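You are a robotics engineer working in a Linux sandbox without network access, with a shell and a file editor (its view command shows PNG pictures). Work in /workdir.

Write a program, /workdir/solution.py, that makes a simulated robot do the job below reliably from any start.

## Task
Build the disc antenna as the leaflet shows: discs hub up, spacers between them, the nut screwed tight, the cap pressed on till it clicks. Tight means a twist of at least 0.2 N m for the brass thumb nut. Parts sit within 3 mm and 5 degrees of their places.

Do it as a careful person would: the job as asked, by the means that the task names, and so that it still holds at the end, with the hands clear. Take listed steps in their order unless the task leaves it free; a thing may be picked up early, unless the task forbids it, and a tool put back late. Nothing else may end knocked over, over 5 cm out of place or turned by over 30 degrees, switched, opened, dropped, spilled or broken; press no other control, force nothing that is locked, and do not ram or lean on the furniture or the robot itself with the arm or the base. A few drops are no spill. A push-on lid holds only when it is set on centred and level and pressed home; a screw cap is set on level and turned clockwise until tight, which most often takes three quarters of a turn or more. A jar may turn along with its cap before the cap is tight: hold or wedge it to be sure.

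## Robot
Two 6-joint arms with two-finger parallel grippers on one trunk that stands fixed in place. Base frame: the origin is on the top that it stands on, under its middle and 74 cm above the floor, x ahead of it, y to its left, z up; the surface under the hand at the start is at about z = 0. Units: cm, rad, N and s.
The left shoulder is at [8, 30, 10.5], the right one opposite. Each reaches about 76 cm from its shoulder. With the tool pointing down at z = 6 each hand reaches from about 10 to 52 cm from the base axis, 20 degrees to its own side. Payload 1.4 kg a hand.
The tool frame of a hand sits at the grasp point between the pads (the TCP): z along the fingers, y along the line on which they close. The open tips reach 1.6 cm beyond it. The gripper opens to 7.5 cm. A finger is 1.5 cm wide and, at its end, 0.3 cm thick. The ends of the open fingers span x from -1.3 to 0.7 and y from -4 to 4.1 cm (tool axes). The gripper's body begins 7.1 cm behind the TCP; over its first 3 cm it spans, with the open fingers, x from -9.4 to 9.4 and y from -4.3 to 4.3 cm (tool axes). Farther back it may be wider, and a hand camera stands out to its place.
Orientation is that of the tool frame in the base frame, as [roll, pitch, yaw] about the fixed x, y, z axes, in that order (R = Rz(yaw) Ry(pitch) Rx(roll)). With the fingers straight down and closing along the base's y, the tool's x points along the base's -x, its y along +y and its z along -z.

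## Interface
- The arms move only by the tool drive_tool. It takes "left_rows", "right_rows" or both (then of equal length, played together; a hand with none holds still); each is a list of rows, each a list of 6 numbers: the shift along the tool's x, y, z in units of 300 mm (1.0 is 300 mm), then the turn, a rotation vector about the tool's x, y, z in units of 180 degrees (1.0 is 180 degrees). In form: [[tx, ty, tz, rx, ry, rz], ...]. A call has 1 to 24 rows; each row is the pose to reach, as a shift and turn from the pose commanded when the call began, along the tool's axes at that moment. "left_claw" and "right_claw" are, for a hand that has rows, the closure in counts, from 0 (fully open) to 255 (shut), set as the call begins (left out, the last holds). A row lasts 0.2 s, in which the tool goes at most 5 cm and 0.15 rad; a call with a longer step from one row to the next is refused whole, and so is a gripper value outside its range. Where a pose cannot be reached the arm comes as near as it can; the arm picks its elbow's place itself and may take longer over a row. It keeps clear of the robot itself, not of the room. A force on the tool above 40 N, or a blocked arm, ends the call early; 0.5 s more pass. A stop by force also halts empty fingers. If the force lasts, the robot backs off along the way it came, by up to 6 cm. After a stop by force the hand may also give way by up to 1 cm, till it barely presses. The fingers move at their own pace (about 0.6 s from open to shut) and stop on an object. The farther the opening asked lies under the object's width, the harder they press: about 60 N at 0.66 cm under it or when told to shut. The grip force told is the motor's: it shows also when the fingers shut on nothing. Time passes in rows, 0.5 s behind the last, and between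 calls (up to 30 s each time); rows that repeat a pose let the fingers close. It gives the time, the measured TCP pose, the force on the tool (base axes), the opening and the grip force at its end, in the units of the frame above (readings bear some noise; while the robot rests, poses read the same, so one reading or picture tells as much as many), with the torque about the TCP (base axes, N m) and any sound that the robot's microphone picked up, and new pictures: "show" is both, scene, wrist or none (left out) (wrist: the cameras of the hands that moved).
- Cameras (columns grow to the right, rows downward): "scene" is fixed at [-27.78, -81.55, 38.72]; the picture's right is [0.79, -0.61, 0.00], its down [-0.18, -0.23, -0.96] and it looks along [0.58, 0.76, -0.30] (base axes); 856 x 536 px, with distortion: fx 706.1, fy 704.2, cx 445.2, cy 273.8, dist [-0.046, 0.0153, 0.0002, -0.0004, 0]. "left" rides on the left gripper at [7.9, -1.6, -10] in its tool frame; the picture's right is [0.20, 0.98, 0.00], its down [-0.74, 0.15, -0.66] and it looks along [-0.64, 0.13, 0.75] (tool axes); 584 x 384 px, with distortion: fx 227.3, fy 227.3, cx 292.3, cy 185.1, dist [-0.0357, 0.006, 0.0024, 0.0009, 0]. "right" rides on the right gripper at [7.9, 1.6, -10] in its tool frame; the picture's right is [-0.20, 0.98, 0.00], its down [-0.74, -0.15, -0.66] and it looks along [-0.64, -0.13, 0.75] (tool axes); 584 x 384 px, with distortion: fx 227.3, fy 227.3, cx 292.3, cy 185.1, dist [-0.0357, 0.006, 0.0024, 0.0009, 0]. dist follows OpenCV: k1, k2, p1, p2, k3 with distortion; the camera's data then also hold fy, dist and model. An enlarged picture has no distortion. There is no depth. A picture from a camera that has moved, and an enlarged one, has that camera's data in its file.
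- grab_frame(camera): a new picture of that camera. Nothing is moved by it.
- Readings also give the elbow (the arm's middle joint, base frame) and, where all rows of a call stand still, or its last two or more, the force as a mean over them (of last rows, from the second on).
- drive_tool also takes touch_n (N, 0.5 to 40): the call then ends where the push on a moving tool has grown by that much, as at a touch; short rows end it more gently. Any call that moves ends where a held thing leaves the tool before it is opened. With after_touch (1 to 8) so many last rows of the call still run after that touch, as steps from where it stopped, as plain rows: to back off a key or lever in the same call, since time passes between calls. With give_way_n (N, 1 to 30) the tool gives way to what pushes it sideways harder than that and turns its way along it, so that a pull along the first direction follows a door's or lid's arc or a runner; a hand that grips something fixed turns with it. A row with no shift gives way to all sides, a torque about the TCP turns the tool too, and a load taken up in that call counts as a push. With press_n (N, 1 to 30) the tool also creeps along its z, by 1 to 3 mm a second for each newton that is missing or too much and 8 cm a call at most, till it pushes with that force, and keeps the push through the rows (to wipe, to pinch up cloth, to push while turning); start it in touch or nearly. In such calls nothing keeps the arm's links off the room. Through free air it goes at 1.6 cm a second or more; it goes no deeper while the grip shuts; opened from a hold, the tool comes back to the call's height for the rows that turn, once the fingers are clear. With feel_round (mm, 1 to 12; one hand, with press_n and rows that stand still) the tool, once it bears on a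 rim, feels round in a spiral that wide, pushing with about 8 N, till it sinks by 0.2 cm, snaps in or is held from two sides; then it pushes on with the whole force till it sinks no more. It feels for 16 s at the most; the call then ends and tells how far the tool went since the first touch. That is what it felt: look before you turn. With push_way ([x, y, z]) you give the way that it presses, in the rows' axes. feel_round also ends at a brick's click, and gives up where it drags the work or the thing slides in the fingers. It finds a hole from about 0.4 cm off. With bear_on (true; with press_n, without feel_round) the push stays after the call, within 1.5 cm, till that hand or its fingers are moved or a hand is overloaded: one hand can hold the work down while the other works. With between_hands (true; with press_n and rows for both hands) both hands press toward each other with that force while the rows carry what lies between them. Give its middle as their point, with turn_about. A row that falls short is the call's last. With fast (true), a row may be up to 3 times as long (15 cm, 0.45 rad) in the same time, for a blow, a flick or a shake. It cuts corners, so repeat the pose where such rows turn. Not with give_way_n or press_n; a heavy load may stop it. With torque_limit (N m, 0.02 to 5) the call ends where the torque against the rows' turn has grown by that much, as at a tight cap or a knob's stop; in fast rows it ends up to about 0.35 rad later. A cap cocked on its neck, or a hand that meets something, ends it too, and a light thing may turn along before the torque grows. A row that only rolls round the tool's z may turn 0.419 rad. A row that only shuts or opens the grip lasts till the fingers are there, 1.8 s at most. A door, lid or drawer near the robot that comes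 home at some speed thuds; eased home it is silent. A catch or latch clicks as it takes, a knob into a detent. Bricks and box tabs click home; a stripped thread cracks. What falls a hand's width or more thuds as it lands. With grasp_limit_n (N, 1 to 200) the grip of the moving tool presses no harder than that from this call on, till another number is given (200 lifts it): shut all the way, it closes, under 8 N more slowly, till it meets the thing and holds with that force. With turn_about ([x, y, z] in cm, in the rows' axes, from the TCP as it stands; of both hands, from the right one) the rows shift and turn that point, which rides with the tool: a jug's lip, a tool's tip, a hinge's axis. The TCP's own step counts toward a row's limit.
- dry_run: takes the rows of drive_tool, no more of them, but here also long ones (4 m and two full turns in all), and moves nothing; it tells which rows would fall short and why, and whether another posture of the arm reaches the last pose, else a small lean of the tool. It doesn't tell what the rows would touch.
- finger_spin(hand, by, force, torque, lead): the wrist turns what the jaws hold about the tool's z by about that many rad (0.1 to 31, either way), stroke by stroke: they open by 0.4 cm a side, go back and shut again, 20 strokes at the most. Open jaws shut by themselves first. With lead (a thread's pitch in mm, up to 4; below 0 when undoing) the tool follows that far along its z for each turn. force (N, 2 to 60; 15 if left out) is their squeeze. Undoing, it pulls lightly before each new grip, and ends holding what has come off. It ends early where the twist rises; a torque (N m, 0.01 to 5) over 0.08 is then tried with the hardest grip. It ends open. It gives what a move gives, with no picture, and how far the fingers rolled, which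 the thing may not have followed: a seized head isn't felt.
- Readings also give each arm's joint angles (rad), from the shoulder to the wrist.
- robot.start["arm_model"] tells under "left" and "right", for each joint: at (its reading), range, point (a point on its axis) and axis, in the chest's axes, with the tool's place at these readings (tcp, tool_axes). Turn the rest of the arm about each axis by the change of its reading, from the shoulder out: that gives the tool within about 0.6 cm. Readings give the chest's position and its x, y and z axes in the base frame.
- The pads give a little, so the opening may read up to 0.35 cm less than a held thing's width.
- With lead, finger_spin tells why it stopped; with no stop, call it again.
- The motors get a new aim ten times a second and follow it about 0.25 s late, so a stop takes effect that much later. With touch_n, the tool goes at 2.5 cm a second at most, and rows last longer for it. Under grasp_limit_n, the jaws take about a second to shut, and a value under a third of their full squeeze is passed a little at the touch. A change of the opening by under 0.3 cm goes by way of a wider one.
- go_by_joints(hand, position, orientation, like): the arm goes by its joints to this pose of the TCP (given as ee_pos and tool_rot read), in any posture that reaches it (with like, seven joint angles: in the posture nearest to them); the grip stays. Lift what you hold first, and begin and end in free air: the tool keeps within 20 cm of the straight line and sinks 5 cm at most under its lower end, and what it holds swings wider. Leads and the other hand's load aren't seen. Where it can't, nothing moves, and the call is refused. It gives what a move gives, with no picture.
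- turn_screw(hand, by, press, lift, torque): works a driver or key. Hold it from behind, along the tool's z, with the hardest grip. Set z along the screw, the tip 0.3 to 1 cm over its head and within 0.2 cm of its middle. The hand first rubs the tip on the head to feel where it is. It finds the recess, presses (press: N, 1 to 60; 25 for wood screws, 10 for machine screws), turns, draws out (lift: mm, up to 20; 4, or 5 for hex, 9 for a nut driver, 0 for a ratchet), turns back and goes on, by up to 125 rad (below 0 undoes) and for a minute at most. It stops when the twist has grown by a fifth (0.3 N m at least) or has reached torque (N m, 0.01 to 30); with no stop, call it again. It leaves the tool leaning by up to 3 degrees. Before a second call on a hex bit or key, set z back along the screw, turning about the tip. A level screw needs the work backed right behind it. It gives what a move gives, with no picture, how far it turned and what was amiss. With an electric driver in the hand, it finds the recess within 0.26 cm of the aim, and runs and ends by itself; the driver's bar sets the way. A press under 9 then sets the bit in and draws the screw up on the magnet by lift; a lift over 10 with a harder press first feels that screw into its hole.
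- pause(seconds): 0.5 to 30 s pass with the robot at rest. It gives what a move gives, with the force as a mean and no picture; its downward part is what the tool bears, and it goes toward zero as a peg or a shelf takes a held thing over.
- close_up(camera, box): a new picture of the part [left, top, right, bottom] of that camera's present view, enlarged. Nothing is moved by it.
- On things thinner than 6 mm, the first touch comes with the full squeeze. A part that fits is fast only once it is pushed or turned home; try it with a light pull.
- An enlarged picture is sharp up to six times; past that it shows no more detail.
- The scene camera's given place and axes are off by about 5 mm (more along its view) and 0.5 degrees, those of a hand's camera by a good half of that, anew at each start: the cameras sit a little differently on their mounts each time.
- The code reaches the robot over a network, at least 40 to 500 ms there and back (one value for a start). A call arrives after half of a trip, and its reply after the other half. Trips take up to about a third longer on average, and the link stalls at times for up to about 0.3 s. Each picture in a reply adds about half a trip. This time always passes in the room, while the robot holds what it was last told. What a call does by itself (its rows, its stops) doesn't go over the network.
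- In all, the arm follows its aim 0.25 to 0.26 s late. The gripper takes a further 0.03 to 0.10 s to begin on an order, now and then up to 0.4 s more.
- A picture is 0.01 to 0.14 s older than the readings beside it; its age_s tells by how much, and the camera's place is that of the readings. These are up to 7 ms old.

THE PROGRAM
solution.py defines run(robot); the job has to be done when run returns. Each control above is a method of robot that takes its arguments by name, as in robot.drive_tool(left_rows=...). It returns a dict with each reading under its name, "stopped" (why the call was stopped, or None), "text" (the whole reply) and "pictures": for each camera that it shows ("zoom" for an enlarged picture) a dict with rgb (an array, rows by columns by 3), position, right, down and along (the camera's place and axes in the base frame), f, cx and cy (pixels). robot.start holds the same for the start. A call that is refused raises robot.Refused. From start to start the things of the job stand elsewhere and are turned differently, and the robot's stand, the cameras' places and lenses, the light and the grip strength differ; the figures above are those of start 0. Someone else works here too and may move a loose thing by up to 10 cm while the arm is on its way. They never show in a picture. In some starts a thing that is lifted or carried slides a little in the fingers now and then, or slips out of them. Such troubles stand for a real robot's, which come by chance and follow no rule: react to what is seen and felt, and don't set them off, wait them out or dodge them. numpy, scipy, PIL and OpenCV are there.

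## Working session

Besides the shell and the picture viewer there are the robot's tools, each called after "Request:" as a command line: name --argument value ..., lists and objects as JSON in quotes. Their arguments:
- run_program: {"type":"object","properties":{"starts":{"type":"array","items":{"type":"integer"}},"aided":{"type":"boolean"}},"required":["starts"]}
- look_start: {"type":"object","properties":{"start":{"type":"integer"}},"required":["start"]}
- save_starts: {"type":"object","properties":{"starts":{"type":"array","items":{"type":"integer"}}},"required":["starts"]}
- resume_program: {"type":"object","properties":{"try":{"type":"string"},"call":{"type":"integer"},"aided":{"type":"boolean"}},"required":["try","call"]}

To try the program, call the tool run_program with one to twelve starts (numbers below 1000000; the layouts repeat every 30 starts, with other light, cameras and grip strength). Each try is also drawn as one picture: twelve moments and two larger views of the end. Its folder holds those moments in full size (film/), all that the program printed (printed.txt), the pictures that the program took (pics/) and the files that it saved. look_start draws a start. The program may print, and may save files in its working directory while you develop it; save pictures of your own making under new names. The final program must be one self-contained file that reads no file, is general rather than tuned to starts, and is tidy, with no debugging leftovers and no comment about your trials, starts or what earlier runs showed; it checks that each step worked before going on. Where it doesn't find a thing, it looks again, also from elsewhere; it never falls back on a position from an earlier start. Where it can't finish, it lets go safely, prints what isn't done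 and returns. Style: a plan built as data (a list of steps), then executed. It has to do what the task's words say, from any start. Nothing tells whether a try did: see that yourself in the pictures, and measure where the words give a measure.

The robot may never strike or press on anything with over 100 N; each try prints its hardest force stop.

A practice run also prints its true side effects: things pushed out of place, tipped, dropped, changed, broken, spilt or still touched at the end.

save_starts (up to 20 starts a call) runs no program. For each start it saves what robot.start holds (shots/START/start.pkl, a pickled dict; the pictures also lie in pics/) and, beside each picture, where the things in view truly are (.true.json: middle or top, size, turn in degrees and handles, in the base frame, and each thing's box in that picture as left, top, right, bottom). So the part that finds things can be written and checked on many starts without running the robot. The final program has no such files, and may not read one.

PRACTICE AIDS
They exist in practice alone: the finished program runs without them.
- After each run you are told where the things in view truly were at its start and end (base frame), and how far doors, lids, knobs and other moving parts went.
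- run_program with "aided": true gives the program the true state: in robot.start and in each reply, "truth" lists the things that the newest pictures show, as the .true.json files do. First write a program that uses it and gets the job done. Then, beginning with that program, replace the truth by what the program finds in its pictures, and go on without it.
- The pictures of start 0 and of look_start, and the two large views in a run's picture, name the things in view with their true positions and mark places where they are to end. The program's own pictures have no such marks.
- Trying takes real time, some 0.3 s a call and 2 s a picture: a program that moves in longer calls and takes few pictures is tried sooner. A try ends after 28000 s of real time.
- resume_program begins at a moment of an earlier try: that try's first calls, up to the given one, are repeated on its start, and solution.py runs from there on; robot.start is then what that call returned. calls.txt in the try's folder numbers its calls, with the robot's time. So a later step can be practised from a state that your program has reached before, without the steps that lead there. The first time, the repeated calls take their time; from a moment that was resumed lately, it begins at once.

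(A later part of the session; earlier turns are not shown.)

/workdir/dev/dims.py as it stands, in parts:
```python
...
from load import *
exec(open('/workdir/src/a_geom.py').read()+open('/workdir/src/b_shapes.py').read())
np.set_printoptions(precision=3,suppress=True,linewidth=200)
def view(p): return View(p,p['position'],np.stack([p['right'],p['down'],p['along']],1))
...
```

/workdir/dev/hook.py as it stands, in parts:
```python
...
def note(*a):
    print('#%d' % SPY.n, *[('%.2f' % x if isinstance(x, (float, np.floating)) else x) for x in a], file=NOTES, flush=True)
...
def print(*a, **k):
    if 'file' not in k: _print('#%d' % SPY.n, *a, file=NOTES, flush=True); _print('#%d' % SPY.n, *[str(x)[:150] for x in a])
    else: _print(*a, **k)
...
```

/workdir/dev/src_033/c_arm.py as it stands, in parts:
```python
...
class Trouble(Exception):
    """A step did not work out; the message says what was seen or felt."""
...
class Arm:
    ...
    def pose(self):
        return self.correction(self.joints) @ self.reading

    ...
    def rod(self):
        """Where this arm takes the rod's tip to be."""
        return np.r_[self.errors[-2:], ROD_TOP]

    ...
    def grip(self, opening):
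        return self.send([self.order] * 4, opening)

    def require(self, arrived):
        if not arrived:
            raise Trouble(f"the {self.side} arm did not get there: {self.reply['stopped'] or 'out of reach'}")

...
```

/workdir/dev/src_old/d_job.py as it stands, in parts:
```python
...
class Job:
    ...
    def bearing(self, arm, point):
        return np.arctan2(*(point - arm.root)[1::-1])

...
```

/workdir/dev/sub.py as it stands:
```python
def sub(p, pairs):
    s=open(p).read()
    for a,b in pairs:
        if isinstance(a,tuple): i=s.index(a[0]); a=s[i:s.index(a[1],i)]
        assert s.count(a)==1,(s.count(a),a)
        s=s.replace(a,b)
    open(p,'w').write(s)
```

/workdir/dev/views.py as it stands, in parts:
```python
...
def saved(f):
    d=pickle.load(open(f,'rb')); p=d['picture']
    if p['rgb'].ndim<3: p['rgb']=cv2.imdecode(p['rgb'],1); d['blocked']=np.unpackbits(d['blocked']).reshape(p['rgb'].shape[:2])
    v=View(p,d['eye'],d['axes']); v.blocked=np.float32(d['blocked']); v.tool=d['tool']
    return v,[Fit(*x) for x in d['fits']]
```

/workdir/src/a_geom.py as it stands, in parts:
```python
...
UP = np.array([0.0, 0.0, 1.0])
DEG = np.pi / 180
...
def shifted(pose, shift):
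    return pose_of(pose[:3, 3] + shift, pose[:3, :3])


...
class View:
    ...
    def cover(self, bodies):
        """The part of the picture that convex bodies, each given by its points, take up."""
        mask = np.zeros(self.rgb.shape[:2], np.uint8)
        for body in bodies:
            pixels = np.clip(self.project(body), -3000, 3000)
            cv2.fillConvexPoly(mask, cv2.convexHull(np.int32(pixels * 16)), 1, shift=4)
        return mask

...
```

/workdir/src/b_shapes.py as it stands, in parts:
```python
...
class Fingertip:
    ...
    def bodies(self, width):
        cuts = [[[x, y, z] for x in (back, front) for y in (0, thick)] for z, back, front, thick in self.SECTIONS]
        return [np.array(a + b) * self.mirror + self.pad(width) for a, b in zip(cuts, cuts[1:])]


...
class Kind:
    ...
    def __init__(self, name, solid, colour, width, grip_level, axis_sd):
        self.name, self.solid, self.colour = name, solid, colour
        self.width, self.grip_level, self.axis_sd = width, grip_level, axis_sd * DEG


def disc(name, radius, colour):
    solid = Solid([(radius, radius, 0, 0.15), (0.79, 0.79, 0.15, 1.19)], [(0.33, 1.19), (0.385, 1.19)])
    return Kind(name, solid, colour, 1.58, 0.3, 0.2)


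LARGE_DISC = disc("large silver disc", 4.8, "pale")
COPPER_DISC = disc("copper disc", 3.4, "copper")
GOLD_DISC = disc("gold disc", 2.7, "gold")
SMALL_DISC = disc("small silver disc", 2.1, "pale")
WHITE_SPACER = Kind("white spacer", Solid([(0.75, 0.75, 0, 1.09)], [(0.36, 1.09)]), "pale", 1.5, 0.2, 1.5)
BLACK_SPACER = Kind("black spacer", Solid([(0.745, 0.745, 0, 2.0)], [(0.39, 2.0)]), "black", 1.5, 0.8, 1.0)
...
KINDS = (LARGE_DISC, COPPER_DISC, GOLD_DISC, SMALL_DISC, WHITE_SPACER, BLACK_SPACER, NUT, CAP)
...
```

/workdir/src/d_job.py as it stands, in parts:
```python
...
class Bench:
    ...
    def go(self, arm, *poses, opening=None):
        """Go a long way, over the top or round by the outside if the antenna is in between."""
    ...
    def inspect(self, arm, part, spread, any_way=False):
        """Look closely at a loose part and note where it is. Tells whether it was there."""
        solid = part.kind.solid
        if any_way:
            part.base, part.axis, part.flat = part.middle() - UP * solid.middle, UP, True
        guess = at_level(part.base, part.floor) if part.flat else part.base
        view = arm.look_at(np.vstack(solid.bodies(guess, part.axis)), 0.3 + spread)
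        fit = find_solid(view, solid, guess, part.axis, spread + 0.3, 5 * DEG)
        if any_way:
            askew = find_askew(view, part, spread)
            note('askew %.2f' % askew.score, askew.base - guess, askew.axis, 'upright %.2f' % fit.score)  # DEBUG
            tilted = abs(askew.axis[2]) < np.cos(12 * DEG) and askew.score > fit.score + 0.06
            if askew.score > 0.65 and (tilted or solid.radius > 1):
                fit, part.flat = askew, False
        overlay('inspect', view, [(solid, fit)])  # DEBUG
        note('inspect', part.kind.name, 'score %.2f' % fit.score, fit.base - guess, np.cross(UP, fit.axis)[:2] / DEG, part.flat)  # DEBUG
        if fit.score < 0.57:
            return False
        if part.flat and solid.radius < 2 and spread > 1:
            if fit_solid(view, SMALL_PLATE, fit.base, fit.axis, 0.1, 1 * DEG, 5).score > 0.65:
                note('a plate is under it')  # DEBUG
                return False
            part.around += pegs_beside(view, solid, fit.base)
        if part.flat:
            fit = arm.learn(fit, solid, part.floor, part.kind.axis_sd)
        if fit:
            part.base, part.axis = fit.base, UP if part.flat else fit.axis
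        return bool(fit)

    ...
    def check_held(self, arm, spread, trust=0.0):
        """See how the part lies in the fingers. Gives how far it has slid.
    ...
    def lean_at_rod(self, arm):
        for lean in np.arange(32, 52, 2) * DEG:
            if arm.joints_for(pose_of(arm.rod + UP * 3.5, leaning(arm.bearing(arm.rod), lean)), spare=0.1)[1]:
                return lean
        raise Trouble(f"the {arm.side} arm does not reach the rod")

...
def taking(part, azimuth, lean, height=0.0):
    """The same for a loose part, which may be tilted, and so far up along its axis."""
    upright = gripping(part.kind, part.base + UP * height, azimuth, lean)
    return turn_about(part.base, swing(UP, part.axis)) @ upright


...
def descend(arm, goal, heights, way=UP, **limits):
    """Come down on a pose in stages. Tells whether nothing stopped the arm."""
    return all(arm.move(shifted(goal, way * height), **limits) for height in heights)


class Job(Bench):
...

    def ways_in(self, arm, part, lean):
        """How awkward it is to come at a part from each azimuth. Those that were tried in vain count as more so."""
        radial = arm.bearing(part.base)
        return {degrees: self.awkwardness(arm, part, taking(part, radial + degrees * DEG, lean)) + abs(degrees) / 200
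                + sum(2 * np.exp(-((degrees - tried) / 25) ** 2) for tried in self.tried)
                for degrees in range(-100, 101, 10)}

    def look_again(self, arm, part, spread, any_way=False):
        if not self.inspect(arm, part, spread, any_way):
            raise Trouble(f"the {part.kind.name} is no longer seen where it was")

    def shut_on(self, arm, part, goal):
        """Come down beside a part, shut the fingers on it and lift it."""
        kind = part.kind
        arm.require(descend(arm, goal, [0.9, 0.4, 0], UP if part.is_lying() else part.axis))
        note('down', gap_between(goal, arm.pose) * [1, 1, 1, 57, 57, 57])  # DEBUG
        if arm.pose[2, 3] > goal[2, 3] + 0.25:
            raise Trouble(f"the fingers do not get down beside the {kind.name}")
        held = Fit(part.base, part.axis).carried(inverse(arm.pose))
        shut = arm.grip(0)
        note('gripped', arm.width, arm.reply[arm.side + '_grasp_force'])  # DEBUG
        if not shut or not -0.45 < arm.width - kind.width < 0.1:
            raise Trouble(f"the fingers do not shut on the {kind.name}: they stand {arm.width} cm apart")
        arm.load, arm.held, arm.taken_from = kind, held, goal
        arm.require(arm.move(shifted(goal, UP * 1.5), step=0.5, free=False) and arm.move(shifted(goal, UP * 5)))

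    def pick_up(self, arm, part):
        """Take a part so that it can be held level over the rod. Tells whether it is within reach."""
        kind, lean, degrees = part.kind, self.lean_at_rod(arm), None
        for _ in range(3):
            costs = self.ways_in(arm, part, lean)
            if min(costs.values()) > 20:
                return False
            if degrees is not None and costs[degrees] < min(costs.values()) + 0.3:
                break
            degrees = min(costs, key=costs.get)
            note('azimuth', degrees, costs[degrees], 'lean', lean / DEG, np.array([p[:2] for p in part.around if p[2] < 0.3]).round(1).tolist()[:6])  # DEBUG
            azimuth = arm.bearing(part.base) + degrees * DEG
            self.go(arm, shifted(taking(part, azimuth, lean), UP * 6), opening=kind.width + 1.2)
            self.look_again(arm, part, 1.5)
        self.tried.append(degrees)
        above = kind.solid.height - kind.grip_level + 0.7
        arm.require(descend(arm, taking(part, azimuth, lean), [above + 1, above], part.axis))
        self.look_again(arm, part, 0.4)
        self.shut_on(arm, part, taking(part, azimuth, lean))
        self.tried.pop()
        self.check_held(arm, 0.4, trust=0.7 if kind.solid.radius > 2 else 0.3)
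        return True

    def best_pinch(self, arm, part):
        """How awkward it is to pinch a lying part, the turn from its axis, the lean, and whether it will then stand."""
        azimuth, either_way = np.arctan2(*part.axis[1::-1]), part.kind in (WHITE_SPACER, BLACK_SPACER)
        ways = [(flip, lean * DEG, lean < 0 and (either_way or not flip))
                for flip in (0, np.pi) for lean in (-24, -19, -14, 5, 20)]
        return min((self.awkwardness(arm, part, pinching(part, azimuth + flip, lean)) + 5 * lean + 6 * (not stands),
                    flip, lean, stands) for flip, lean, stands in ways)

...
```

View /tmp/b.png

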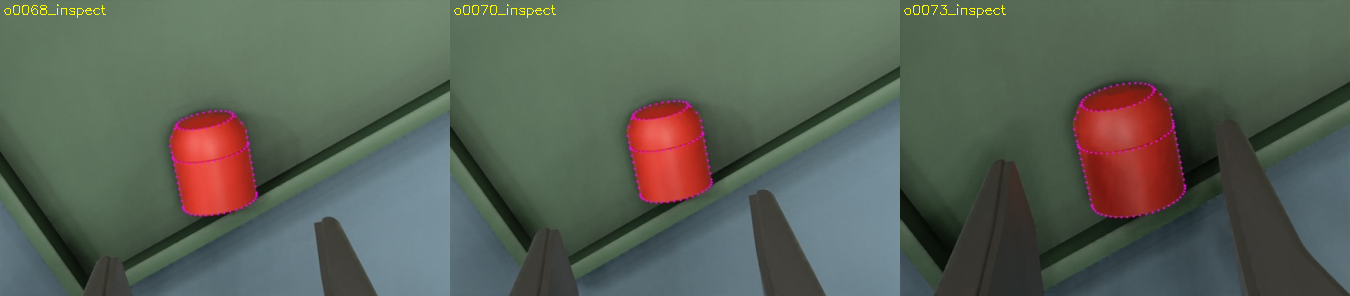

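```bash
cd /workdir && cat dev/sub.py && cat > /tmp/p.py <<'E'
import sys; sys.path.insert(0,'dev')
from sub import sub
sub('src/b_shapes.py',[('''        self.width, self.grip_level, self.axis_sd = width, grip_level, axis_sd * DEG
''','''        self.width, self.grip_level, self.axis_sd = width, grip_level, axis_sd * DEG

    def has_colour(self, view, fit):
        """Whether what lies within a fit has the right colour. That tells the small parts, which are shaped alike."""
        inside = view.cover(self.solid.bodies(fit.base, fit.axis))
        around = cv2.dilate(inside, np.ones((41, 41), np.uint8)) - inside
        own, other = (view.rgb[mask > view.blocked] + 3 for mask in (inside, around))
        if self.solid.radius > 1 or not len(own) or not len(other):
            return True
        red, green, _ = np.median(own, 0)
        light = green / np.median(other[:, 1])
        return self.colour == "red" if red > 1.7 * green else {"pale": light > 0.6, "black": light < 0.8}.get(self.colour)
''')])
sub('src/d_job.py',[('''        if fit.score < 0.57:
            return False
''','''        if fit.score >= 0.57 and not part.kind.has_colour(view, fit): note('WRONG COLOUR')  # DEBUG
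        if fit.score < 0.57 or not part.kind.has_colour(view, fit):
            return False
'''),
('''        if arm.pose[2, 3] > goal[2, 3] + 0.25:
            raise Trouble(f"the fingers do not get down beside the {kind.name}")
''','''        if arm.pose[2, 3] > goal[2, 3] + 0.25:
            arm.grip(kind.width + 0.3)
        if arm.pose[2, 3] > goal[2, 3] + 0.25:
            raise Trouble(f"the fingers do not get down beside the {kind.name}")
'''),
(('    def pick_up(self','    def best_pinch'),'''    def pick_up(self, arm, part):
        """Take a part so that it can be held level over the rod. Tells whether it is within reach."""
        kind, lean, tried, degrees = part.kind, self.lean_at_rod(arm), self.tried, None
        for _ in range(3):
            costs = self.ways_in(arm, part, lean, tried)
            if min(costs.values()) > 20:
                return False
            if degrees is not None and costs[degrees] < min(costs.values()) + 0.3:
                break
            degrees = min(costs, key=costs.get)
            note('azimuth', degrees, costs[degrees], 'lean', lean / DEG, np.array([p[:2] for p in part.around if p[2] < 0.3]).round(1).tolist()[:6])  # DEBUG
            azimuth, self.tried = arm.bearing(part.base) + degrees * DEG, tried + [degrees]
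            self.go(arm, shifted(taking(part, azimuth, lean), UP * 6), opening=kind.width + 1.2)
            self.look_again(arm, part, 1.5)
        above = kind.solid.height - kind.grip_level + 0.7
        arm.require(descend(arm, taking(part, azimuth, lean), [above + 1, above], part.axis))
        self.look_again(arm, part, 0.4)
        self.shut_on(arm, part, taking(part, azimuth, lean))
        self.tried = tried
        self.check_held(arm, 0.4, trust=0.7 if kind.solid.radius > 2 else 0.3)
        return True

'''),
('def ways_in(self, arm, part, lean):','def ways_in(self, arm, part, lean, tried):'),
('sum(2 * np.exp(-((degrees - tried) / 25) ** 2) for tried in self.tried)','sum(2 * np.exp(-((degrees - other) / 25) ** 2) for other in tried)'),
])
E
python /tmp/p.py && ./mk.sh dev/hook.py && cat > dev/tone2.py <<'E'
import sys,glob,re; sys.path[:0]=['dev']
from views import *
K={k.name:k for k in KINDS}
for d in sorted(glob.glob('runs/03[3-7]_*')):
    for l in open(d+'/notes.txt'):
        m=re.match(r'#(\d+) inspect (.*) score ([\d.]+)',l)
        if m and float(m[3])>.57 and m[2] in('white spacer','black spacer','red cap'):
            f='%s/o%04d_inspect.pkl'%(d,int(m[1]))
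            try: v,(fit,)=saved(f)
            except Exception as e: continue
            if not K[m[2]].has_colour(v,fit): print(f,m[2],m[3])
E
python dev/tone2.py; head -5 dev/dims.py
```

```text
def sub(p, pairs):
    s=open(p).read()
    for a,b in pairs:
        if isinstance(a,tuple): i=s.index(a[0]); a=s[i:s.index(a[1],i)]
        assert s.count(a)==1,(s.count(a),a)
        s=s.replace(a,b)
    open(p,'w').write(s)
runs/033_start68/o0288_inspect.pkl white spacer 0.72
runs/033_start68/o0297_inspect.pkl white spacer 0.68
runs/033_start68/o0305_inspect.pkl white spacer 0.65
runs/037_start61/o0169_inspect.pkl white spacer 0.69
runs/037_start61/o0172_inspect.pkl white spacer 0.67
import sys;sys.path[:0]=['/workdir/dev']
from load import *
exec(open('/workdir/src/a_geom.py').read()+open('/workdir/src/b_shapes.py').read())
np.set_printoptions(precision=3,suppress=True,linewidth=200)
def view(p): return View(p,p['position'],np.stack([p['right'],p['down'],p['along']],1))
```

```bash
cd /workdir && cp -r src dev/src_038
```

```text
(no output)
```

Request:
run_program --starts '[98,96,95,113,114,90,91,99,100,102,103,107]' --aided true

```text
start 98: the program ran to its end; ended at 696 s after 440 calls; force stops 0; side effects: none; picture: runs/038_start98/film.png
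truly, at the start (base frame, cm): antenna foot middle [17.3, 12.4, 10.4], turned -10.0 degrees; large silver disc middle [30.1, 43.1, 1.0], turned -89.0 degrees; short white spacer middle [17.9, -13.2, 1.0], turned -88.0 degrees; copper disc middle [31.5, 32.6, 1.0], turned -89.0 degrees; short white spacer middle [19.0, -19.2, 1.0], turned -50.0 degrees; long black spacer middle [18.3, -25.0, 1.4], turned 167.0 degrees; small silver disc middle [17.7, 31.9, 1.0], turned -89.0 degrees; long black spacer middle [24.4, -12.9, 1.4], turned -88.0 degrees; small silver disc middle [22.6, 37.0, 1.0], turned -89.0 degrees; long black spacer middle [24.7, -19.9, 1.4], turned -88.0 degrees; small silver disc middle [32.5, -13.7, 1.0], turned -88.0 degrees; brass thumb nut middle [32.7, -20.9, 1.1], turned -88.0 degrees; red tip cap middle [34.7, -25.7, 1.2], turned -94.0 degrees; spacer tray middle [25.9, -19.9, 0.6], turned -88.0 degrees; red test lead middle [28.1, -42.0, 0.3]; disc tray middle [24.7, 38.2, 0.6], turned -89.0 degrees
truly, at the end (base frame, cm): antenna foot middle [17.3, 12.4, 10.4], turned -10.0 degrees; large silver disc middle [17.4, 12.4, 3.2], turned -171.0 degrees; short white spacer middle [13.4, -8.0, 0.7], turned -98.0 degrees; copper disc middle [17.3, 12.4, 4.4], turned -150.0 degrees; short white spacer middle [19.0, -19.2, 1.0], turned -50.0 degrees; gold disc middle [18.4, 44.1, 1.0], turned -89.0 degrees; long black spacer middle [18.3, -24.9, 1.4], turned 167.0 degrees; small silver disc middle [17.7, 31.9, 1.0], turned -89.0 degrees; long black spacer middle [24.5, -12.9, 1.4], turned -88.0 degrees; small silver disc middle [22.6, 37.0, 1.0], turned -89.0 degrees; long black spacer middle [24.7, -19.9, 1.4], turned -88.0 degrees; small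 silver disc middle [32.5, -13.7, 1.0], turned -88.0 degrees; brass thumb nut middle [32.7, -20.9, 1.1], turned -88.0 degrees; red tip cap middle [34.7, -25.7, 1.2], turned -94.0 degrees; disc tray middle [24.7, 38.2, 0.6], turned -89.0 degrees; red test plug middle [15.9, -40.0, 0.6], turned 90.0 degrees
#228 put on the copper disc: the copper disc is not seen in its place on the rod
#270 put on the copper disc: no copper disc is in sight and in reach
#312 put on the copper disc: no copper disc is in sight and in reach
#354 put on the copper disc: no copper disc is in sight and in reach
#396 put on the copper disc: no copper disc is in sight and in reach
#438 put on the copper disc: no copper disc is in sight and in reach
#440 Not done: put on the copper disc; put on the second white spacer; put on the gold disc; put on the first black spacer; put on the first small silver d

start 96: the program ran to its end; ended at 1244 s after 884 calls; force stops 0; side effects: none; picture: runs/038_start96/film.png
truly, at the start (base frame, cm): antenna foot middle [36.7, -1.5, 10.4], turned -120.0 degrees; large silver disc middle [40.6, 26.7, 1.0], turned -80.0 degrees; short white spacer middle [27.8, -27.5, 1.0], turned -90.0 degrees; copper disc middle [43.4, 16.5, 1.0], turned -80.0 degrees; short white spacer middle [27.8, -34.5, 1.0], turned -90.0 degrees; gold disc middle [28.9, 26.0, 1.0], turned -80.0 degrees; long black spacer middle [27.8, -41.5, 1.4], turned -90.0 degrees; small silver disc middle [29.9, 13.8, 1.0], turned -80.0 degrees; long black spacer middle [34.4, -27.5, 1.4], turned -90.0 degrees; small silver disc middle [34.0, 19.5, 1.0], turned -80.0 degrees; long black spacer middle [33.4, -33.8, 1.4], turned -31.0 degrees; small silver disc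 middle [42.4, -28.5, 1.0], turned -90.0 degrees; brass thumb nut middle [42.4, -35.7, 1.1], turned -90.0 degrees; red tip cap middle [42.4, -41.9, 1.2], turned -90.0 degrees; spacer tray middle [35.6, -34.5, 0.6], turned -90.0 degrees; disc tray middle [36.0, 21.1, 0.6], turned -80.0 degrees
truly, at the end (base frame, cm): antenna foot middle [36.6, -1.6, 10.4], turned -124.0 degrees; large silver disc middle [36.6, -1.6, 3.2], turned -123.0 degrees; copper disc middle [36.6, -1.7, 5.5], turned -118.0 degrees; gold disc middle [36.6, -1.6, 7.7], turned -137.0 degrees; long black spacer middle [36.6, -1.7, 9.3], turned -33.0 degrees; small silver disc middle [36.6, -1.6, 14.1], turned -110.0 degrees; small silver disc middle [36.6, -1.6, 10.9], turned -124.0 degrees; small silver disc middle [36.6, -1.6, 17.3], turned -69.0 degrees; brass thumb nut middle [36.6, -1.6, 18.6], turned 147.0 degrees; red tip cap middle [36.6, -1.6, 20.5], turned -28.0 degrees; blue test plug middle [25.9, 40.5, 0.6], turned 90.0 degrees; blue test plug middle [25.9, 44.5, 0.6], turned 90.0 degrees; grey test plug middle [25.9, 46.5, 0.6], turned 90.0 degrees; spacer tray middle [35.5, -34.6, 0.6], turned -90.0 degrees; grey test plug middle [25.9, 50.5, 0.6], turned 90.0 degrees; black test plug middle [25.9, 52.5, 0.6], turned 90.0 degrees
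#884 The antenna is built.

start 95: the program ran to its end; ended at 1159 s after 868 calls; force stops 0; side effects: none; picture: runs/038_start95/film.png
truly, at the start (base frame, cm): antenna foot middle [20.3, -7.5, 10.4], turned 28.0 degrees; large silver disc middle [31.4, 27.4, 1.0], turned -93.0 degrees; short white spacer middle [19.2, -28.9, 1.0], turned 127.0 degrees; copper disc middle [32.0, 16.8, 1.0], turned -93.0 degrees; short white spacer middle [17.8, -34.5, 1.0], turned -90.0 degrees; gold disc middle [19.7, 29.2, 1.0], turned -93.0 degrees; long black spacer middle [17.8, -41.5, 1.4], turned -90.0 degrees; small silver disc middle [18.2, 17.0, 1.0], turned -93.0 degrees; long black spacer middle [24.4, -27.5, 1.4], turned -90.0 degrees; small silver disc middle [23.4, 21.8, 1.0], turned -93.0 degrees; long black spacer middle [24.4, -34.5, 1.4], turned -90.0 degrees; small silver disc middle [32.4, -28.5, 1.0], turned -90.0 degrees; brass thumb nut middle [32.4, -35.7, 1.1], turned -90.0 degrees; red tip cap middle [33.2, -40.1, 1.2], turned 93.0 degrees; spacer tray middle [25.6, -34.5, 0.6], turned -90.0 degrees; disc tray middle [25.7, 22.9, 0.6], turned -93.0 degrees
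truly, at the end (base frame, cm): antenna foot middle [19.4, -7.7, 10.4], turned 13.0 degrees; large silver disc middle [19.4, -7.7, 3.2], turned -174.0 degrees; copper disc middle [19.4, -7.7, 5.5], turned -156.0 degrees; gold disc middle [19.4, -7.6, 7.7], turned 96.0 degrees; long black spacer middle [19.3, -7.7, 9.3], turned 12.0 degrees; small silver disc middle [19.4, -7.6, 14.1], turned -94.0 degrees; long black spacer middle [19.5, -7.7, 12.5], turned -37.0 degrees; small silver disc middle [19.4, -7.7, 10.9], turned -123.0 degrees; long black spacer middle [19.4, -7.7, 15.7], turned -22.0 degrees; small silver disc middle [19.4, -7.7, 17.3], turned -71.0 degrees; brass thumb nut middle [19.4, -7.7, 18.6], turned 141.0 degrees; red tip cap middle [19.4, -7.7, 20.5], turned 170.0 degrees; spacer tray middle [25.6, -34.5, 0.6], turned -90.0 degrees; blue test plug middle [15.9, 40.5, 0.6], turned 90.0 degrees; blue test lead middle [28.0, 42.5, 0.3]; blue test plug middle [15.9, 44.5, 0.6], turned 90.0 degrees
#868 The antenna is built.

start 113: the program ran to its end; ended at 1252 s after 855 calls; force stops 0; side effects: none; picture: runs/038_start113/film.png
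truly, at the start (base frame, cm): antenna foot middle [19.3, -5.6, 10.4], turned -177.0 degrees; large silver disc middle [31.1, 22.3, 1.0], turned -90.0 degrees; short white spacer middle [17.8, -32.5, 1.0], turned -90.0 degrees; copper disc middle [32.2, 11.7, 1.0], turned -90.0 degrees; short white spacer middle [18.4, -40.5, 1.0], turned -128.0 degrees; gold disc middle [19.4, 23.5, 1.0], turned -90.0 degrees; long black spacer middle [18.5, -44.6, 1.4], turned -61.0 degrees; small silver disc middle [18.4, 11.3, 1.0], turned -90.0 degrees; long black spacer middle [24.4, -32.5, 1.4], turned -90.0 degrees; small silver disc middle [23.4, 16.3, 1.0], turned -90.0 degrees; long black spacer middle [24.4, -39.5, 1.4], turned -90.0 degrees; small silver disc middle [32.4, -33.5, 1.0], turned -90.0 degrees; brass thumb nut middle [34.3, -40.7, 1.1], turned 112.0 degrees; red tip cap middle [32.4, -46.9, 1.2], turned -90.0 degrees; blue test lead middle [28.0, 37.5, 0.3]; spacer tray middle [25.6, -39.5, 0.6], turned -90.0 degrees
truly, at the end (base frame, cm): antenna foot middle [18.8, -5.5, 10.4], turned 177.0 degrees; large silver disc middle [18.8, -5.5, 3.2], turned -147.0 degrees; copper disc middle [18.8, -5.5, 5.5], turned -136.0 degrees; gold disc middle [18.8, -5.5, 7.7], turned -61.0 degrees; long black spacer middle [18.8, -5.5, 12.5], turned 59.0 degrees; small silver disc middle [18.8, -5.4, 14.1], turned -93.0 degrees; long black spacer middle [18.9, -5.5, 9.3], turned -12.0 degrees; small silver disc middle [18.8, -5.5, 10.9], turned -108.0 degrees; long black spacer middle [18.8, -5.5, 15.7], turned -6.0 degrees; small silver disc middle [18.8, -5.5, 17.3], turned -45.0 degrees; brass thumb nut middle [18.8, -5.5, 18.6], turned 44.0 degrees; red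 tip cap middle [18.8, -5.5, 20.5], turned 0.0 degrees; spacer tray middle [25.6, -39.5, 0.6], turned -90.0 degrees; blue test lead middle [28.0, 37.5, 0.3]; blue test plug middle [15.9, 39.5, 0.6], turned 90.0 degrees; blue test plug middle [15.9, 35.5, 0.6], turned 90.0 degrees
#855 The antenna is built.

start 114: the program ran to its end; ended at 258 s after 151 calls; force stops 0; side effects: none; picture: runs/038_start114/film.png
truly, at the start (base frame, cm): antenna foot middle [17.2, 5.4, 10.4], turned 59.0 degrees; large silver disc middle [30.5, 43.1, 1.0], turned -84.0 degrees; short white spacer middle [19.5, -12.8, 1.0], turned 167.0 degrees; copper disc middle [32.6, 32.7, 1.0], turned -84.0 degrees; short white spacer middle [19.2, -18.0, 1.0], turned -92.0 degrees; gold disc middle [18.7, 43.1, 1.0], turned -84.0 degrees; long black spacer middle [18.9, -25.0, 1.4], turned -92.0 degrees; small silver disc middle [18.9, 30.9, 1.0], turned -84.0 degrees; long black spacer middle [26.0, -11.3, 1.4], turned -92.0 degrees; small silver disc middle [23.4, 36.4, 1.0], turned -84.0 degrees; long black spacer middle [25.8, -18.2, 1.4], turned -92.0 degrees; small silver disc middle [35.6, -14.6, 1.0], turned 5.0 degrees; brass thumb nut middle [33.7, -19.7, 1.1], turned -92.0 degrees; red tip cap middle [33.5, -25.9, 1.2], turned -92.0 degrees; antenna leaflet middle [54.1, 19.0, 13.3], turned -89.0 degrees; disc tray middle [25.5, 37.8, 0.6], turned -84.0 degrees
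truly, at the end (base frame, cm): antenna foot middle [17.2, 5.4, 10.4], turned 59.0 degrees; large silver disc middle [17.2, 5.3, 3.2], turned -173.0 degrees; short white spacer middle [19.5, -12.8, 1.0], turned 167.0 degrees; copper disc middle [32.6, 32.7, 1.0], turned -84.0 degrees; short white spacer middle [19.2, -18.0, 1.0], turned -92.0 degrees; gold disc middle [18.7, 43.1, 1.0], turned -84.0 degrees; long black spacer middle [18.9, -25.0, 1.4], turned -92.0 degrees; small silver disc middle [18.9, 30.9, 1.0], turned -84.0 degrees; long black spacer middle [26.0, -11.3, 1.4], turned -92.0 degrees; small silver disc middle [23.4, 36.4, 1.0], turned -84.0 degrees; long black spacer middle [25.8, -18.2, 1.4], turned -92.0 degrees; small silver disc middle [35.6, -14.6, 1.0], turned 5.0 degrees; brass thumb nut middle [33.7, -19.7, 1.1], turned -92.0 degrees; red tip cap middle [33.5, -25.9, 1.2], turned -92.0 degrees; disc tray middle [25.5, 37.8, 0.6], turned -84.0 degrees; red test plug middle [15.9, -40.0, 0.6], turned 90.0 degrees
#101 put on the first white spacer: the white spacer is no longer seen where it was
#109 put on the first white spacer: the white spacer is no longer seen where it was
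#119 put on the first white spacer: the white spacer is no longer seen where it was
#128 put on the first white spacer: the white spacer is no longer seen where it was
#138 put on the first white spacer: the white spacer is no longer seen where it was
#147 put on the first white spacer: the white spacer is no longer seen where it was
#151 Not done: put on the first white spacer; put on the copper disc; put on the second white spacer; put on the gold disc; put on the first black spacer;

start 90: the program ran to its end; ended at 1332 s after 854 calls; force stops 0; side effects: none; picture: runs/038_start90/film.png
truly, at the start (base frame, cm): antenna foot middle [18.3, -5.5, 10.4], turned 55.0 degrees; large silver disc middle [35.4, 23.6, 1.0], turned -86.0 degrees; short white spacer middle [24.3, -34.5, 1.0], turned -178.0 degrees; copper disc middle [37.2, 13.1, 1.0], turned -86.0 degrees; short white spacer middle [22.8, -39.5, 1.0], turned -90.0 degrees; gold disc middle [23.6, 23.9, 1.0], turned -86.0 degrees; long black spacer middle [24.7, -48.0, 1.4], turned -148.0 degrees; long black spacer middle [29.4, -32.5, 1.4], turned -90.0 degrees; long black spacer middle [30.4, -39.8, 1.4], turned -123.0 degrees; small silver disc middle [37.4, -33.5, 1.0], turned -90.0 degrees; brass thumb nut middle [37.4, -40.7, 1.1], turned -90.0 degrees; red tip cap middle [37.4, -46.9, 1.2], turned -90.0 degrees; blue test lead middle [33.0, 37.5, 0.3]; spacer tray middle [30.6, -39.5, 0.6], turned -90.0 degrees; disc tray middle [30.2, 18.4, 0.6], turned -86.0 degrees; antenna leaflet middle [57.3, -19.6, 13.3], turned -97.0 degrees
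truly, at the end (base frame, cm): antenna foot middle [18.3, -5.5, 10.4], turned 55.0 degrees; large silver disc middle [18.3, -5.5, 3.2], turned -142.0 degrees; copper disc middle [18.3, -5.5, 5.5], turned -135.0 degrees; gold disc middle [18.4, -5.5, 7.7], turned -174.0 degrees; long black spacer middle [18.3, -5.5, 15.7], turned -64.0 degrees; small silver disc middle [18.3, -5.5, 14.1], turned 165.0 degrees; long black spacer middle [18.3, -5.5, 12.5], turned -33.0 degrees; small silver disc middle [18.3, -5.5, 10.9], turned -140.0 degrees; long black spacer middle [18.3, -5.5, 9.3], turned -47.0 degrees; small silver disc middle [18.3, -5.5, 17.3], turned -37.0 degrees; brass thumb nut middle [18.3, -5.5, 18.6], turned -138.0 degrees; red tip cap middle [18.3, -5.5, 20.5], turned 2.0 degrees; blue test plug middle [20.9, 39.5, 0.6], turned 90.0 degrees; blue test plug middle [20.9, 35.5, 0.6], turned 90.0 degrees; grey test plug middle [20.9, 41.5, 0.6], turned 90.0 degrees; grey test plug middle [20.9, 45.5, 0.6], turned 90.0 degrees
#223 put on the gold disc: the gold disc is no longer seen where it was
#854 The antenna is built.

start 91: the program ran to its end; ended at 1142 s after 848 calls; force stops 0; side effects: none; picture: runs/038_start91/film.png
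truly, at the start (base frame, cm): antenna foot middle [26.7, 1.8, 10.4], turned -61.0 degrees; large silver disc middle [36.0, 32.4, 1.0], turned -88.0 degrees; short white spacer middle [22.8, -22.5, 1.0], turned -90.0 degrees; copper disc middle [37.5, 21.9, 1.0], turned -88.0 degrees; short white spacer middle [22.8, -29.5, 1.0], turned -90.0 degrees; gold disc middle [24.2, 33.2, 1.0], turned -88.0 degrees; small silver disc middle [23.7, 20.9, 1.0], turned -88.0 degrees; long black spacer middle [28.0, -21.9, 1.4], turned 50.0 degrees; small silver disc middle [28.5, 26.1, 1.0], turned -88.0 degrees; long black spacer middle [29.4, -29.5, 1.4], turned -90.0 degrees; small silver disc middle [36.2, -23.6, 1.0], turned 93.0 degrees; brass thumb nut middle [37.4, -30.7, 1.1], turned -90.0 degrees; red tip cap middle [37.4, -36.9, 1.2], turned -90.0 degrees; spacer tray middle [30.6, -29.5, 0.6], turned -90.0 degrees; disc tray middle [30.6, 27.4, 0.6], turned -88.0 degrees; blue test lead middle [33.0, 47.5, 0.3]
truly, at the end (base frame, cm): antenna foot middle [26.7, 1.8, 10.4], turned -61.0 degrees; large silver disc middle [26.7, 1.7, 3.2], turned -147.0 degrees; copper disc middle [26.7, 1.7, 5.5], turned -127.0 degrees; gold disc middle [26.7, 1.8, 7.7], turned 172.0 degrees; small silver disc middle [26.7, 1.8, 14.1], turned -90.0 degrees; small silver disc middle [26.7, 1.8, 10.9], turned -152.0 degrees; small silver disc middle [26.7, 1.7, 17.3], turned 120.0 degrees; brass thumb nut middle [26.7, 1.8, 18.6], turned -165.0 degrees; red tip cap middle [26.7, 1.8, 20.5], turned -18.0 degrees; blue test plug middle [20.9, 45.5, 0.6], turned 90.0 degrees; blue test plug middle [20.9, 49.5, 0.6], turned 90.0 degrees; spacer tray middle [30.6, -29.5, 0.6],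 turned -90.0 degrees; red test plug middle [20.9, -50.0, 0.6], turned 90.0 degrees; grey test plug middle [20.9, 51.5, 0.6], turned 90.0 degrees; disc tray middle [30.7, 27.4, 0.6], turned -88.0 degrees; blue test lead middle [33.0, 47.5, 0.3]
#848 The antenna is built.

start 99: the program ran to its end; ended at 1169 s after 868 calls; force stops 0; side effects: none; picture: runs/038_start99/film.png
truly, at the start (base frame, cm): antenna foot middle [28.7, 5.8, 10.4], turned 148.0 degrees; large silver disc middle [35.0, 35.4, 1.0], turned -83.0 degrees; short white spacer middle [24.7, -17.1, 1.0], turned -180.0 degrees; copper disc middle [37.4, 25.0, 1.0], turned -83.0 degrees; short white spacer middle [24.1, -25.8, 1.0], turned -91.0 degrees; gold disc middle [23.3, 35.2, 1.0], turned -83.0 degrees; long black spacer middle [24.0, -32.8, 1.4], turned -91.0 degrees; small silver disc middle [23.8, 23.0, 1.0], turned -83.0 degrees; long black spacer middle [30.8, -18.9, 1.4], turned -91.0 degrees; small silver disc middle [26.2, 29.0, 1.0], turned -173.0 degrees; long black spacer middle [30.7, -25.9, 1.4], turned -91.0 degrees; small silver disc middle [38.0, -19.1, 1.0], turned 148.0 degrees; brass thumb nut middle [38.7, -27.2, 1.1], turned -91.0 degrees; red tip cap middle [38.6, -33.4, 1.2], turned -91.0 degrees; spacer tray middle [31.9, -25.9, 0.6], turned -91.0 degrees; disc tray middle [30.2, 30.0, 0.6], turned -83.0 degrees
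truly, at the end (base frame, cm): antenna foot middle [28.3, 5.7, 10.4], turned 143.0 degrees; large silver disc middle [28.4, 5.8, 3.2], turned -147.0 degrees; copper disc middle [28.4, 5.7, 5.5], turned -129.0 degrees; gold disc middle [28.3, 5.8, 7.7], turned 172.0 degrees; long black spacer middle [28.3, 5.8, 9.3], turned -4.0 degrees; small silver disc middle [28.3, 5.7, 10.9], turned -81.0 degrees; small silver disc middle [28.3, 5.8, 14.1], turned 98.0 degrees; small silver disc middle [28.3, 5.8, 17.3], turned 170.0 degrees; brass thumb nut middle [28.3, 5.7, 18.6], turned 175.0 degrees; red tip cap middle [28.3, 5.7, 20.5], turned -23.0 degrees; blue test plug middle [20.9, 45.5, 0.6], turned 90.0 degrees; blue test plug middle [20.9, 49.5, 0.6], turned 90.0 degrees; disc tray middle [30.2, 30.0, 0.6], turned -83.0 degrees; red test plug middle [20.9, -50.0, 0.6], turned 90.0 degrees; grey test plug middle [20.9, 51.5, 0.6], turned 90.0 degrees; spacer tray middle [31.8, -26.1, 0.6], turned -91.0 degrees
#868 The antenna is built.

start 100: the program ran to its end; ended at 1219 s after 900 calls; force stops 0; side effects: none; picture: runs/038_start100/film.png
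truly, at the start (base frame, cm): antenna foot middle [19.7, 2.4, 10.4], turned -67.0 degrees; large silver disc middle [41.5, 36.6, 1.0], turned -89.0 degrees; short white spacer middle [26.4, -16.1, 1.0], turned -112.0 degrees; copper disc middle [42.8, 26.0, 1.0], turned -89.0 degrees; short white spacer middle [27.8, -24.5, 1.0], turned -90.0 degrees; gold disc middle [29.7, 39.2, 1.0], turned -117.0 degrees; long black spacer middle [27.8, -31.5, 1.4], turned -90.0 degrees; small silver disc middle [29.0, 25.4, 1.0], turned -89.0 degrees; long black spacer middle [34.4, -17.5, 1.4], turned -90.0 degrees; small silver disc middle [33.9, 30.5, 1.0], turned -89.0 degrees; long black spacer middle [34.9, -26.0, 1.4], turned 54.0 degrees; small silver disc middle [42.4, -18.5, 1.0], turned -90.0 degrees; brass thumb nut middle [42.4, -25.7, 1.1], turned -90.0 degrees; red tip cap middle [42.4, -31.9, 1.2], turned -90.0 degrees; disc tray middle [36.1, 31.7, 0.6], turned -89.0 degrees; spacer tray middle [35.6, -24.5, 0.6], turned -90.0 degrees
truly, at the end (base frame, cm): antenna foot middle [19.7, 2.4, 10.4], turned -67.0 degrees; large silver disc middle [19.6, 2.4, 3.2], turned -115.0 degrees; copper disc middle [19.7, 2.3, 5.5], turned -150.0 degrees; gold disc middle [19.7, 2.4, 7.7], turned 151.0 degrees; small silver disc middle [19.7, 2.4, 10.9], turned -151.0 degrees; small silver disc middle [19.7, 2.3, 14.1], turned -168.0 degrees; small silver disc middle [19.7, 2.4, 17.3], turned -61.0 degrees; brass thumb nut middle [19.7, 2.4, 18.6], turned 170.0 degrees; red tip cap middle [19.7, 2.4, 20.5], turned -18.0 degrees; red test plug middle [25.9, -45.0, 0.6], turned 90.0 degrees; red test plug middle [25.9, -49.0, 0.6], turned 90.0 degrees; yellow test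 plug middle [25.9, -51.0, 0.6], turned 90.0 degrees; blue test plug middle [25.9, 50.5, 0.6], turned 90.0 degrees; disc tray middle [36.1, 31.7, 0.6], turned -89.0 degrees; yellow test plug middle [25.9, -55.0, 0.6], turned 90.0 degrees; blue test plug middle [25.9, 54.5, 0.6], turned 90.0 degrees
#50 put on the large silver disc: the large silver disc is no longer seen where it was
#900 The antenna is built.

start 102: the program ran to its end; ended at 1360 s after 965 calls; force stops 0; side effects: none; picture: runs/038_start102/film.png
truly, at the start (base frame, cm): antenna foot middle [21.3, 3.5, 10.4], turned -13.0 degrees; large silver disc middle [35.7, 32.1, 1.0], turned -89.0 degrees; copper disc middle [37.1, 21.6, 1.0], turned -89.0 degrees; short white spacer middle [22.8, -29.5, 1.0], turned -90.0 degrees; gold disc middle [24.0, 33.1, 1.0], turned -89.0 degrees; long black spacer middle [21.8, -35.0, 1.4], turned 29.0 degrees; small silver disc middle [23.3, 20.8, 1.0], turned -89.0 degrees; long black spacer middle [29.7, -21.5, 1.4], turned 7.0 degrees; small silver disc middle [28.2, 26.0, 1.0], turned -89.0 degrees; long black spacer middle [29.4, -29.5, 1.4], turned -90.0 degrees; small silver disc middle [36.3, -23.2, 1.0], turned -104.0 degrees; brass thumb nut middle [37.4, -30.7, 1.1], turned -90.0 degrees; red tip cap middle [37.4, -36.9, 1.2], turned -90.0 degrees; spacer tray middle [30.6, -29.5, 0.6], turned -90.0 degrees; disc tray middle [30.4, 27.2, 0.6], turned -89.0 degrees; blue test lead middle [33.0, 47.5, 0.3]
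truly, at the end (base frame, cm): antenna foot middle [17.8, -5.9, 10.4], turned -14.0 degrees; large silver disc middle [17.8, -6.0, 3.2], turned 172.0 degrees; copper disc middle [17.8, -6.0, 5.5], turned -148.0 degrees; gold disc middle [17.8, -5.9, 7.7], turned 153.0 degrees; long black spacer middle [17.8, -5.9, 15.7], turned 50.0 degrees; small silver disc middle [17.9, -5.9, 10.9], turned -105.0 degrees; long black spacer middle [17.9, -5.9, 12.5], turned -4.0 degrees; small silver disc middle [17.8, -5.9, 14.1], turned -161.0 degrees; long black spacer middle [17.8, -6.0, 9.3], turned -39.0 degrees; small silver disc middle [17.8, -5.9, 17.3], turned -70.0 degrees; brass thumb nut middle [17.8, -5.9, 18.6], turned -158.0 degrees; red tip cap middle [17.8, -5.9, 20.5], turned -11.0 degrees; blue test plug middle [20.9, 45.5, 0.6], turned 90.0 degrees; blue test plug middle [20.9, 49.5, 0.6], turned 90.0 degrees; red test plug middle [20.9, -50.0, 0.6], turned 90.0 degrees; spacer tray middle [30.6, -29.5, 0.6], turned -90.0 degrees
#45 find the rod with the right hand: the right camera does not see the rod where it was
#415 put on the second black spacer: the right arm did not get there: stopped in row 13 (right hand): the held thing left the tool; the commanded pose is n
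#965 The antenna is built.

start 103: the program ran to its end; ended at 1237 s after 873 calls; force stops 0; side effects: none; picture: runs/038_start103/film.png
truly, at the start (base frame, cm): antenna foot middle [24.2, -5.0, 10.4], turned -157.0 degrees; large silver disc middle [36.1, 32.4, 1.0], turned -93.0 degrees; copper disc middle [36.7, 21.8, 1.0], turned -93.0 degrees; short white spacer middle [22.8, -29.5, 1.0], turned -90.0 degrees; gold disc middle [24.4, 34.1, 1.0], turned -93.0 degrees; long black spacer middle [22.8, -36.5, 1.4], turned -90.0 degrees; small silver disc middle [22.9, 22.0, 1.0], turned -93.0 degrees; long black spacer middle [28.4, -21.5, 1.4], turned -8.0 degrees; small silver disc middle [28.1, 26.7, 1.0], turned -93.0 degrees; long black spacer middle [29.4, -29.5, 1.4], turned -90.0 degrees; small silver disc middle [37.4, -23.5, 1.0], turned -90.0 degrees; brass thumb nut middle [37.4, -30.7, 1.1], turned -90.0 degrees; red tip cap middle [37.4, -36.9, 1.2], turned -90.0 degrees; disc tray middle [30.4, 27.8, 0.6], turned -93.0 degrees; spacer tray middle [30.6, -29.5, 0.6], turned -90.0 degrees; blue test lead middle [33.0, 47.5, 0.3]
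truly, at the end (base frame, cm): antenna foot middle [23.7, -5.0, 10.4], turned -164.0 degrees; large silver disc middle [23.8, -5.0, 3.2], turned -171.0 degrees; copper disc middle [23.8, -5.0, 5.5], turned -115.0 degrees; short white spacer middle [23.7, -5.0, 6.6], turned -14.0 degrees; gold disc middle [23.7, -5.0, 7.7], turned 145.0 degrees; long black spacer middle [23.7, -5.0, 9.3], turned -1.0 degrees; small silver disc middle [23.7, -4.9, 14.1], turned -102.0 degrees; long black spacer middle [23.7, -4.9, 15.7], turned 59.0 degrees; small silver disc middle [23.8, -5.0, 10.9], turned -136.0 degrees; long black spacer middle [23.7, -5.0, 12.5], turned -21.0 degrees; small silver disc middle [23.7, -4.9, 17.3], turned -73.0 degrees; brass thumb nut middle [23.7, -5.0, 18.6], turned -167.0 degrees; red tip cap middle [23.7, -5.0, 20.5], turned -20.0 degrees; blue test plug middle [20.9, 45.5, 0.6], turned 90.0 degrees; red test plug middle [20.9, -50.0, 0.6], turned 90.0 degrees; blue test plug middle [20.9, 49.5, 0.6], turned 90.0 degrees
#136 put on the copper disc: the copper disc is no longer seen where it was
#873 The antenna is built.

start 107: the program ran to its end; ended at 1472 s after 870 calls; force stops 0; side effects: none; picture: runs/038_start107/film.png
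truly, at the start (base frame, cm): antenna foot middle [25.0, 1.8, 10.4], turned -141.0 degrees; large silver disc middle [35.3, 32.8, 1.0], turned -83.0 degrees; short white spacer middle [23.9, -23.7, 1.0], turned 132.0 degrees; copper disc middle [37.7, 22.4, 1.0], turned -83.0 degrees; short white spacer middle [23.4, -29.8, 1.0], turned -90.0 degrees; gold disc middle [22.0, 33.8, 1.0], turned -58.0 degrees; long black spacer middle [23.4, -36.8, 1.4], turned -90.0 degrees; small silver disc middle [24.0, 20.3, 1.0], turned -83.0 degrees; long black spacer middle [30.0, -22.9, 1.4], turned -90.0 degrees; small silver disc middle [28.4, 25.9, 1.0], turned -83.0 degrees; long black spacer middle [30.0, -29.9, 1.4], turned -90.0 degrees; small silver disc middle [38.0, -23.9, 1.0], turned -90.0 degrees; brass thumb nut middle [38.0, -31.1, 1.1], turned -90.0 degrees; red tip cap middle [37.0, -38.7, 1.2], turned 46.0 degrees; spacer tray middle [31.2, -29.9, 0.6], turned -90.0 degrees; disc tray middle [30.4, 27.4, 0.6], turned -83.0 degrees
truly, at the end (base frame, cm): antenna foot middle [24.3, 1.8, 10.4], turned -150.0 degrees; large silver disc middle [24.3, 1.8, 3.2], turned -155.0 degrees; copper disc middle [24.3, 1.8, 5.5], turned -138.0 degrees; gold disc middle [24.3, 1.8, 7.7], turned 173.0 degrees; small silver disc middle [24.3, 1.8, 10.9], turned -93.0 degrees; small silver disc middle [24.3, 1.8, 14.1], turned -160.0 degrees; small silver disc middle [24.3, 1.7, 17.3], turned -71.0 degrees; brass thumb nut middle [24.3, 1.8, 18.6], turned 177.0 degrees; red tip cap middle [24.3, 1.8, 20.5], turned 152.0 degrees; blue test plug middle [20.9, 45.5, 0.6], turned 90.0 degrees; blue test plug middle [20.9, 49.5, 0.6], turned 90.0 degrees; red test plug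 middle [20.9, -50.0, 0.6], turned 90.0 degrees; spacer tray middle [31.2, -29.9, 0.6], turned -90.0 degrees; grey test plug middle [20.9, 51.5, 0.6], turned 90.0 degrees; disc tray middle [30.5, 27.4, 0.6], turned -83.0 degrees; blue test lead middle [33.0, 47.5, 0.3]
#820 press on the cap till it clicks: the right camera does not see the rod where it was
#870 The antenna is built.
```

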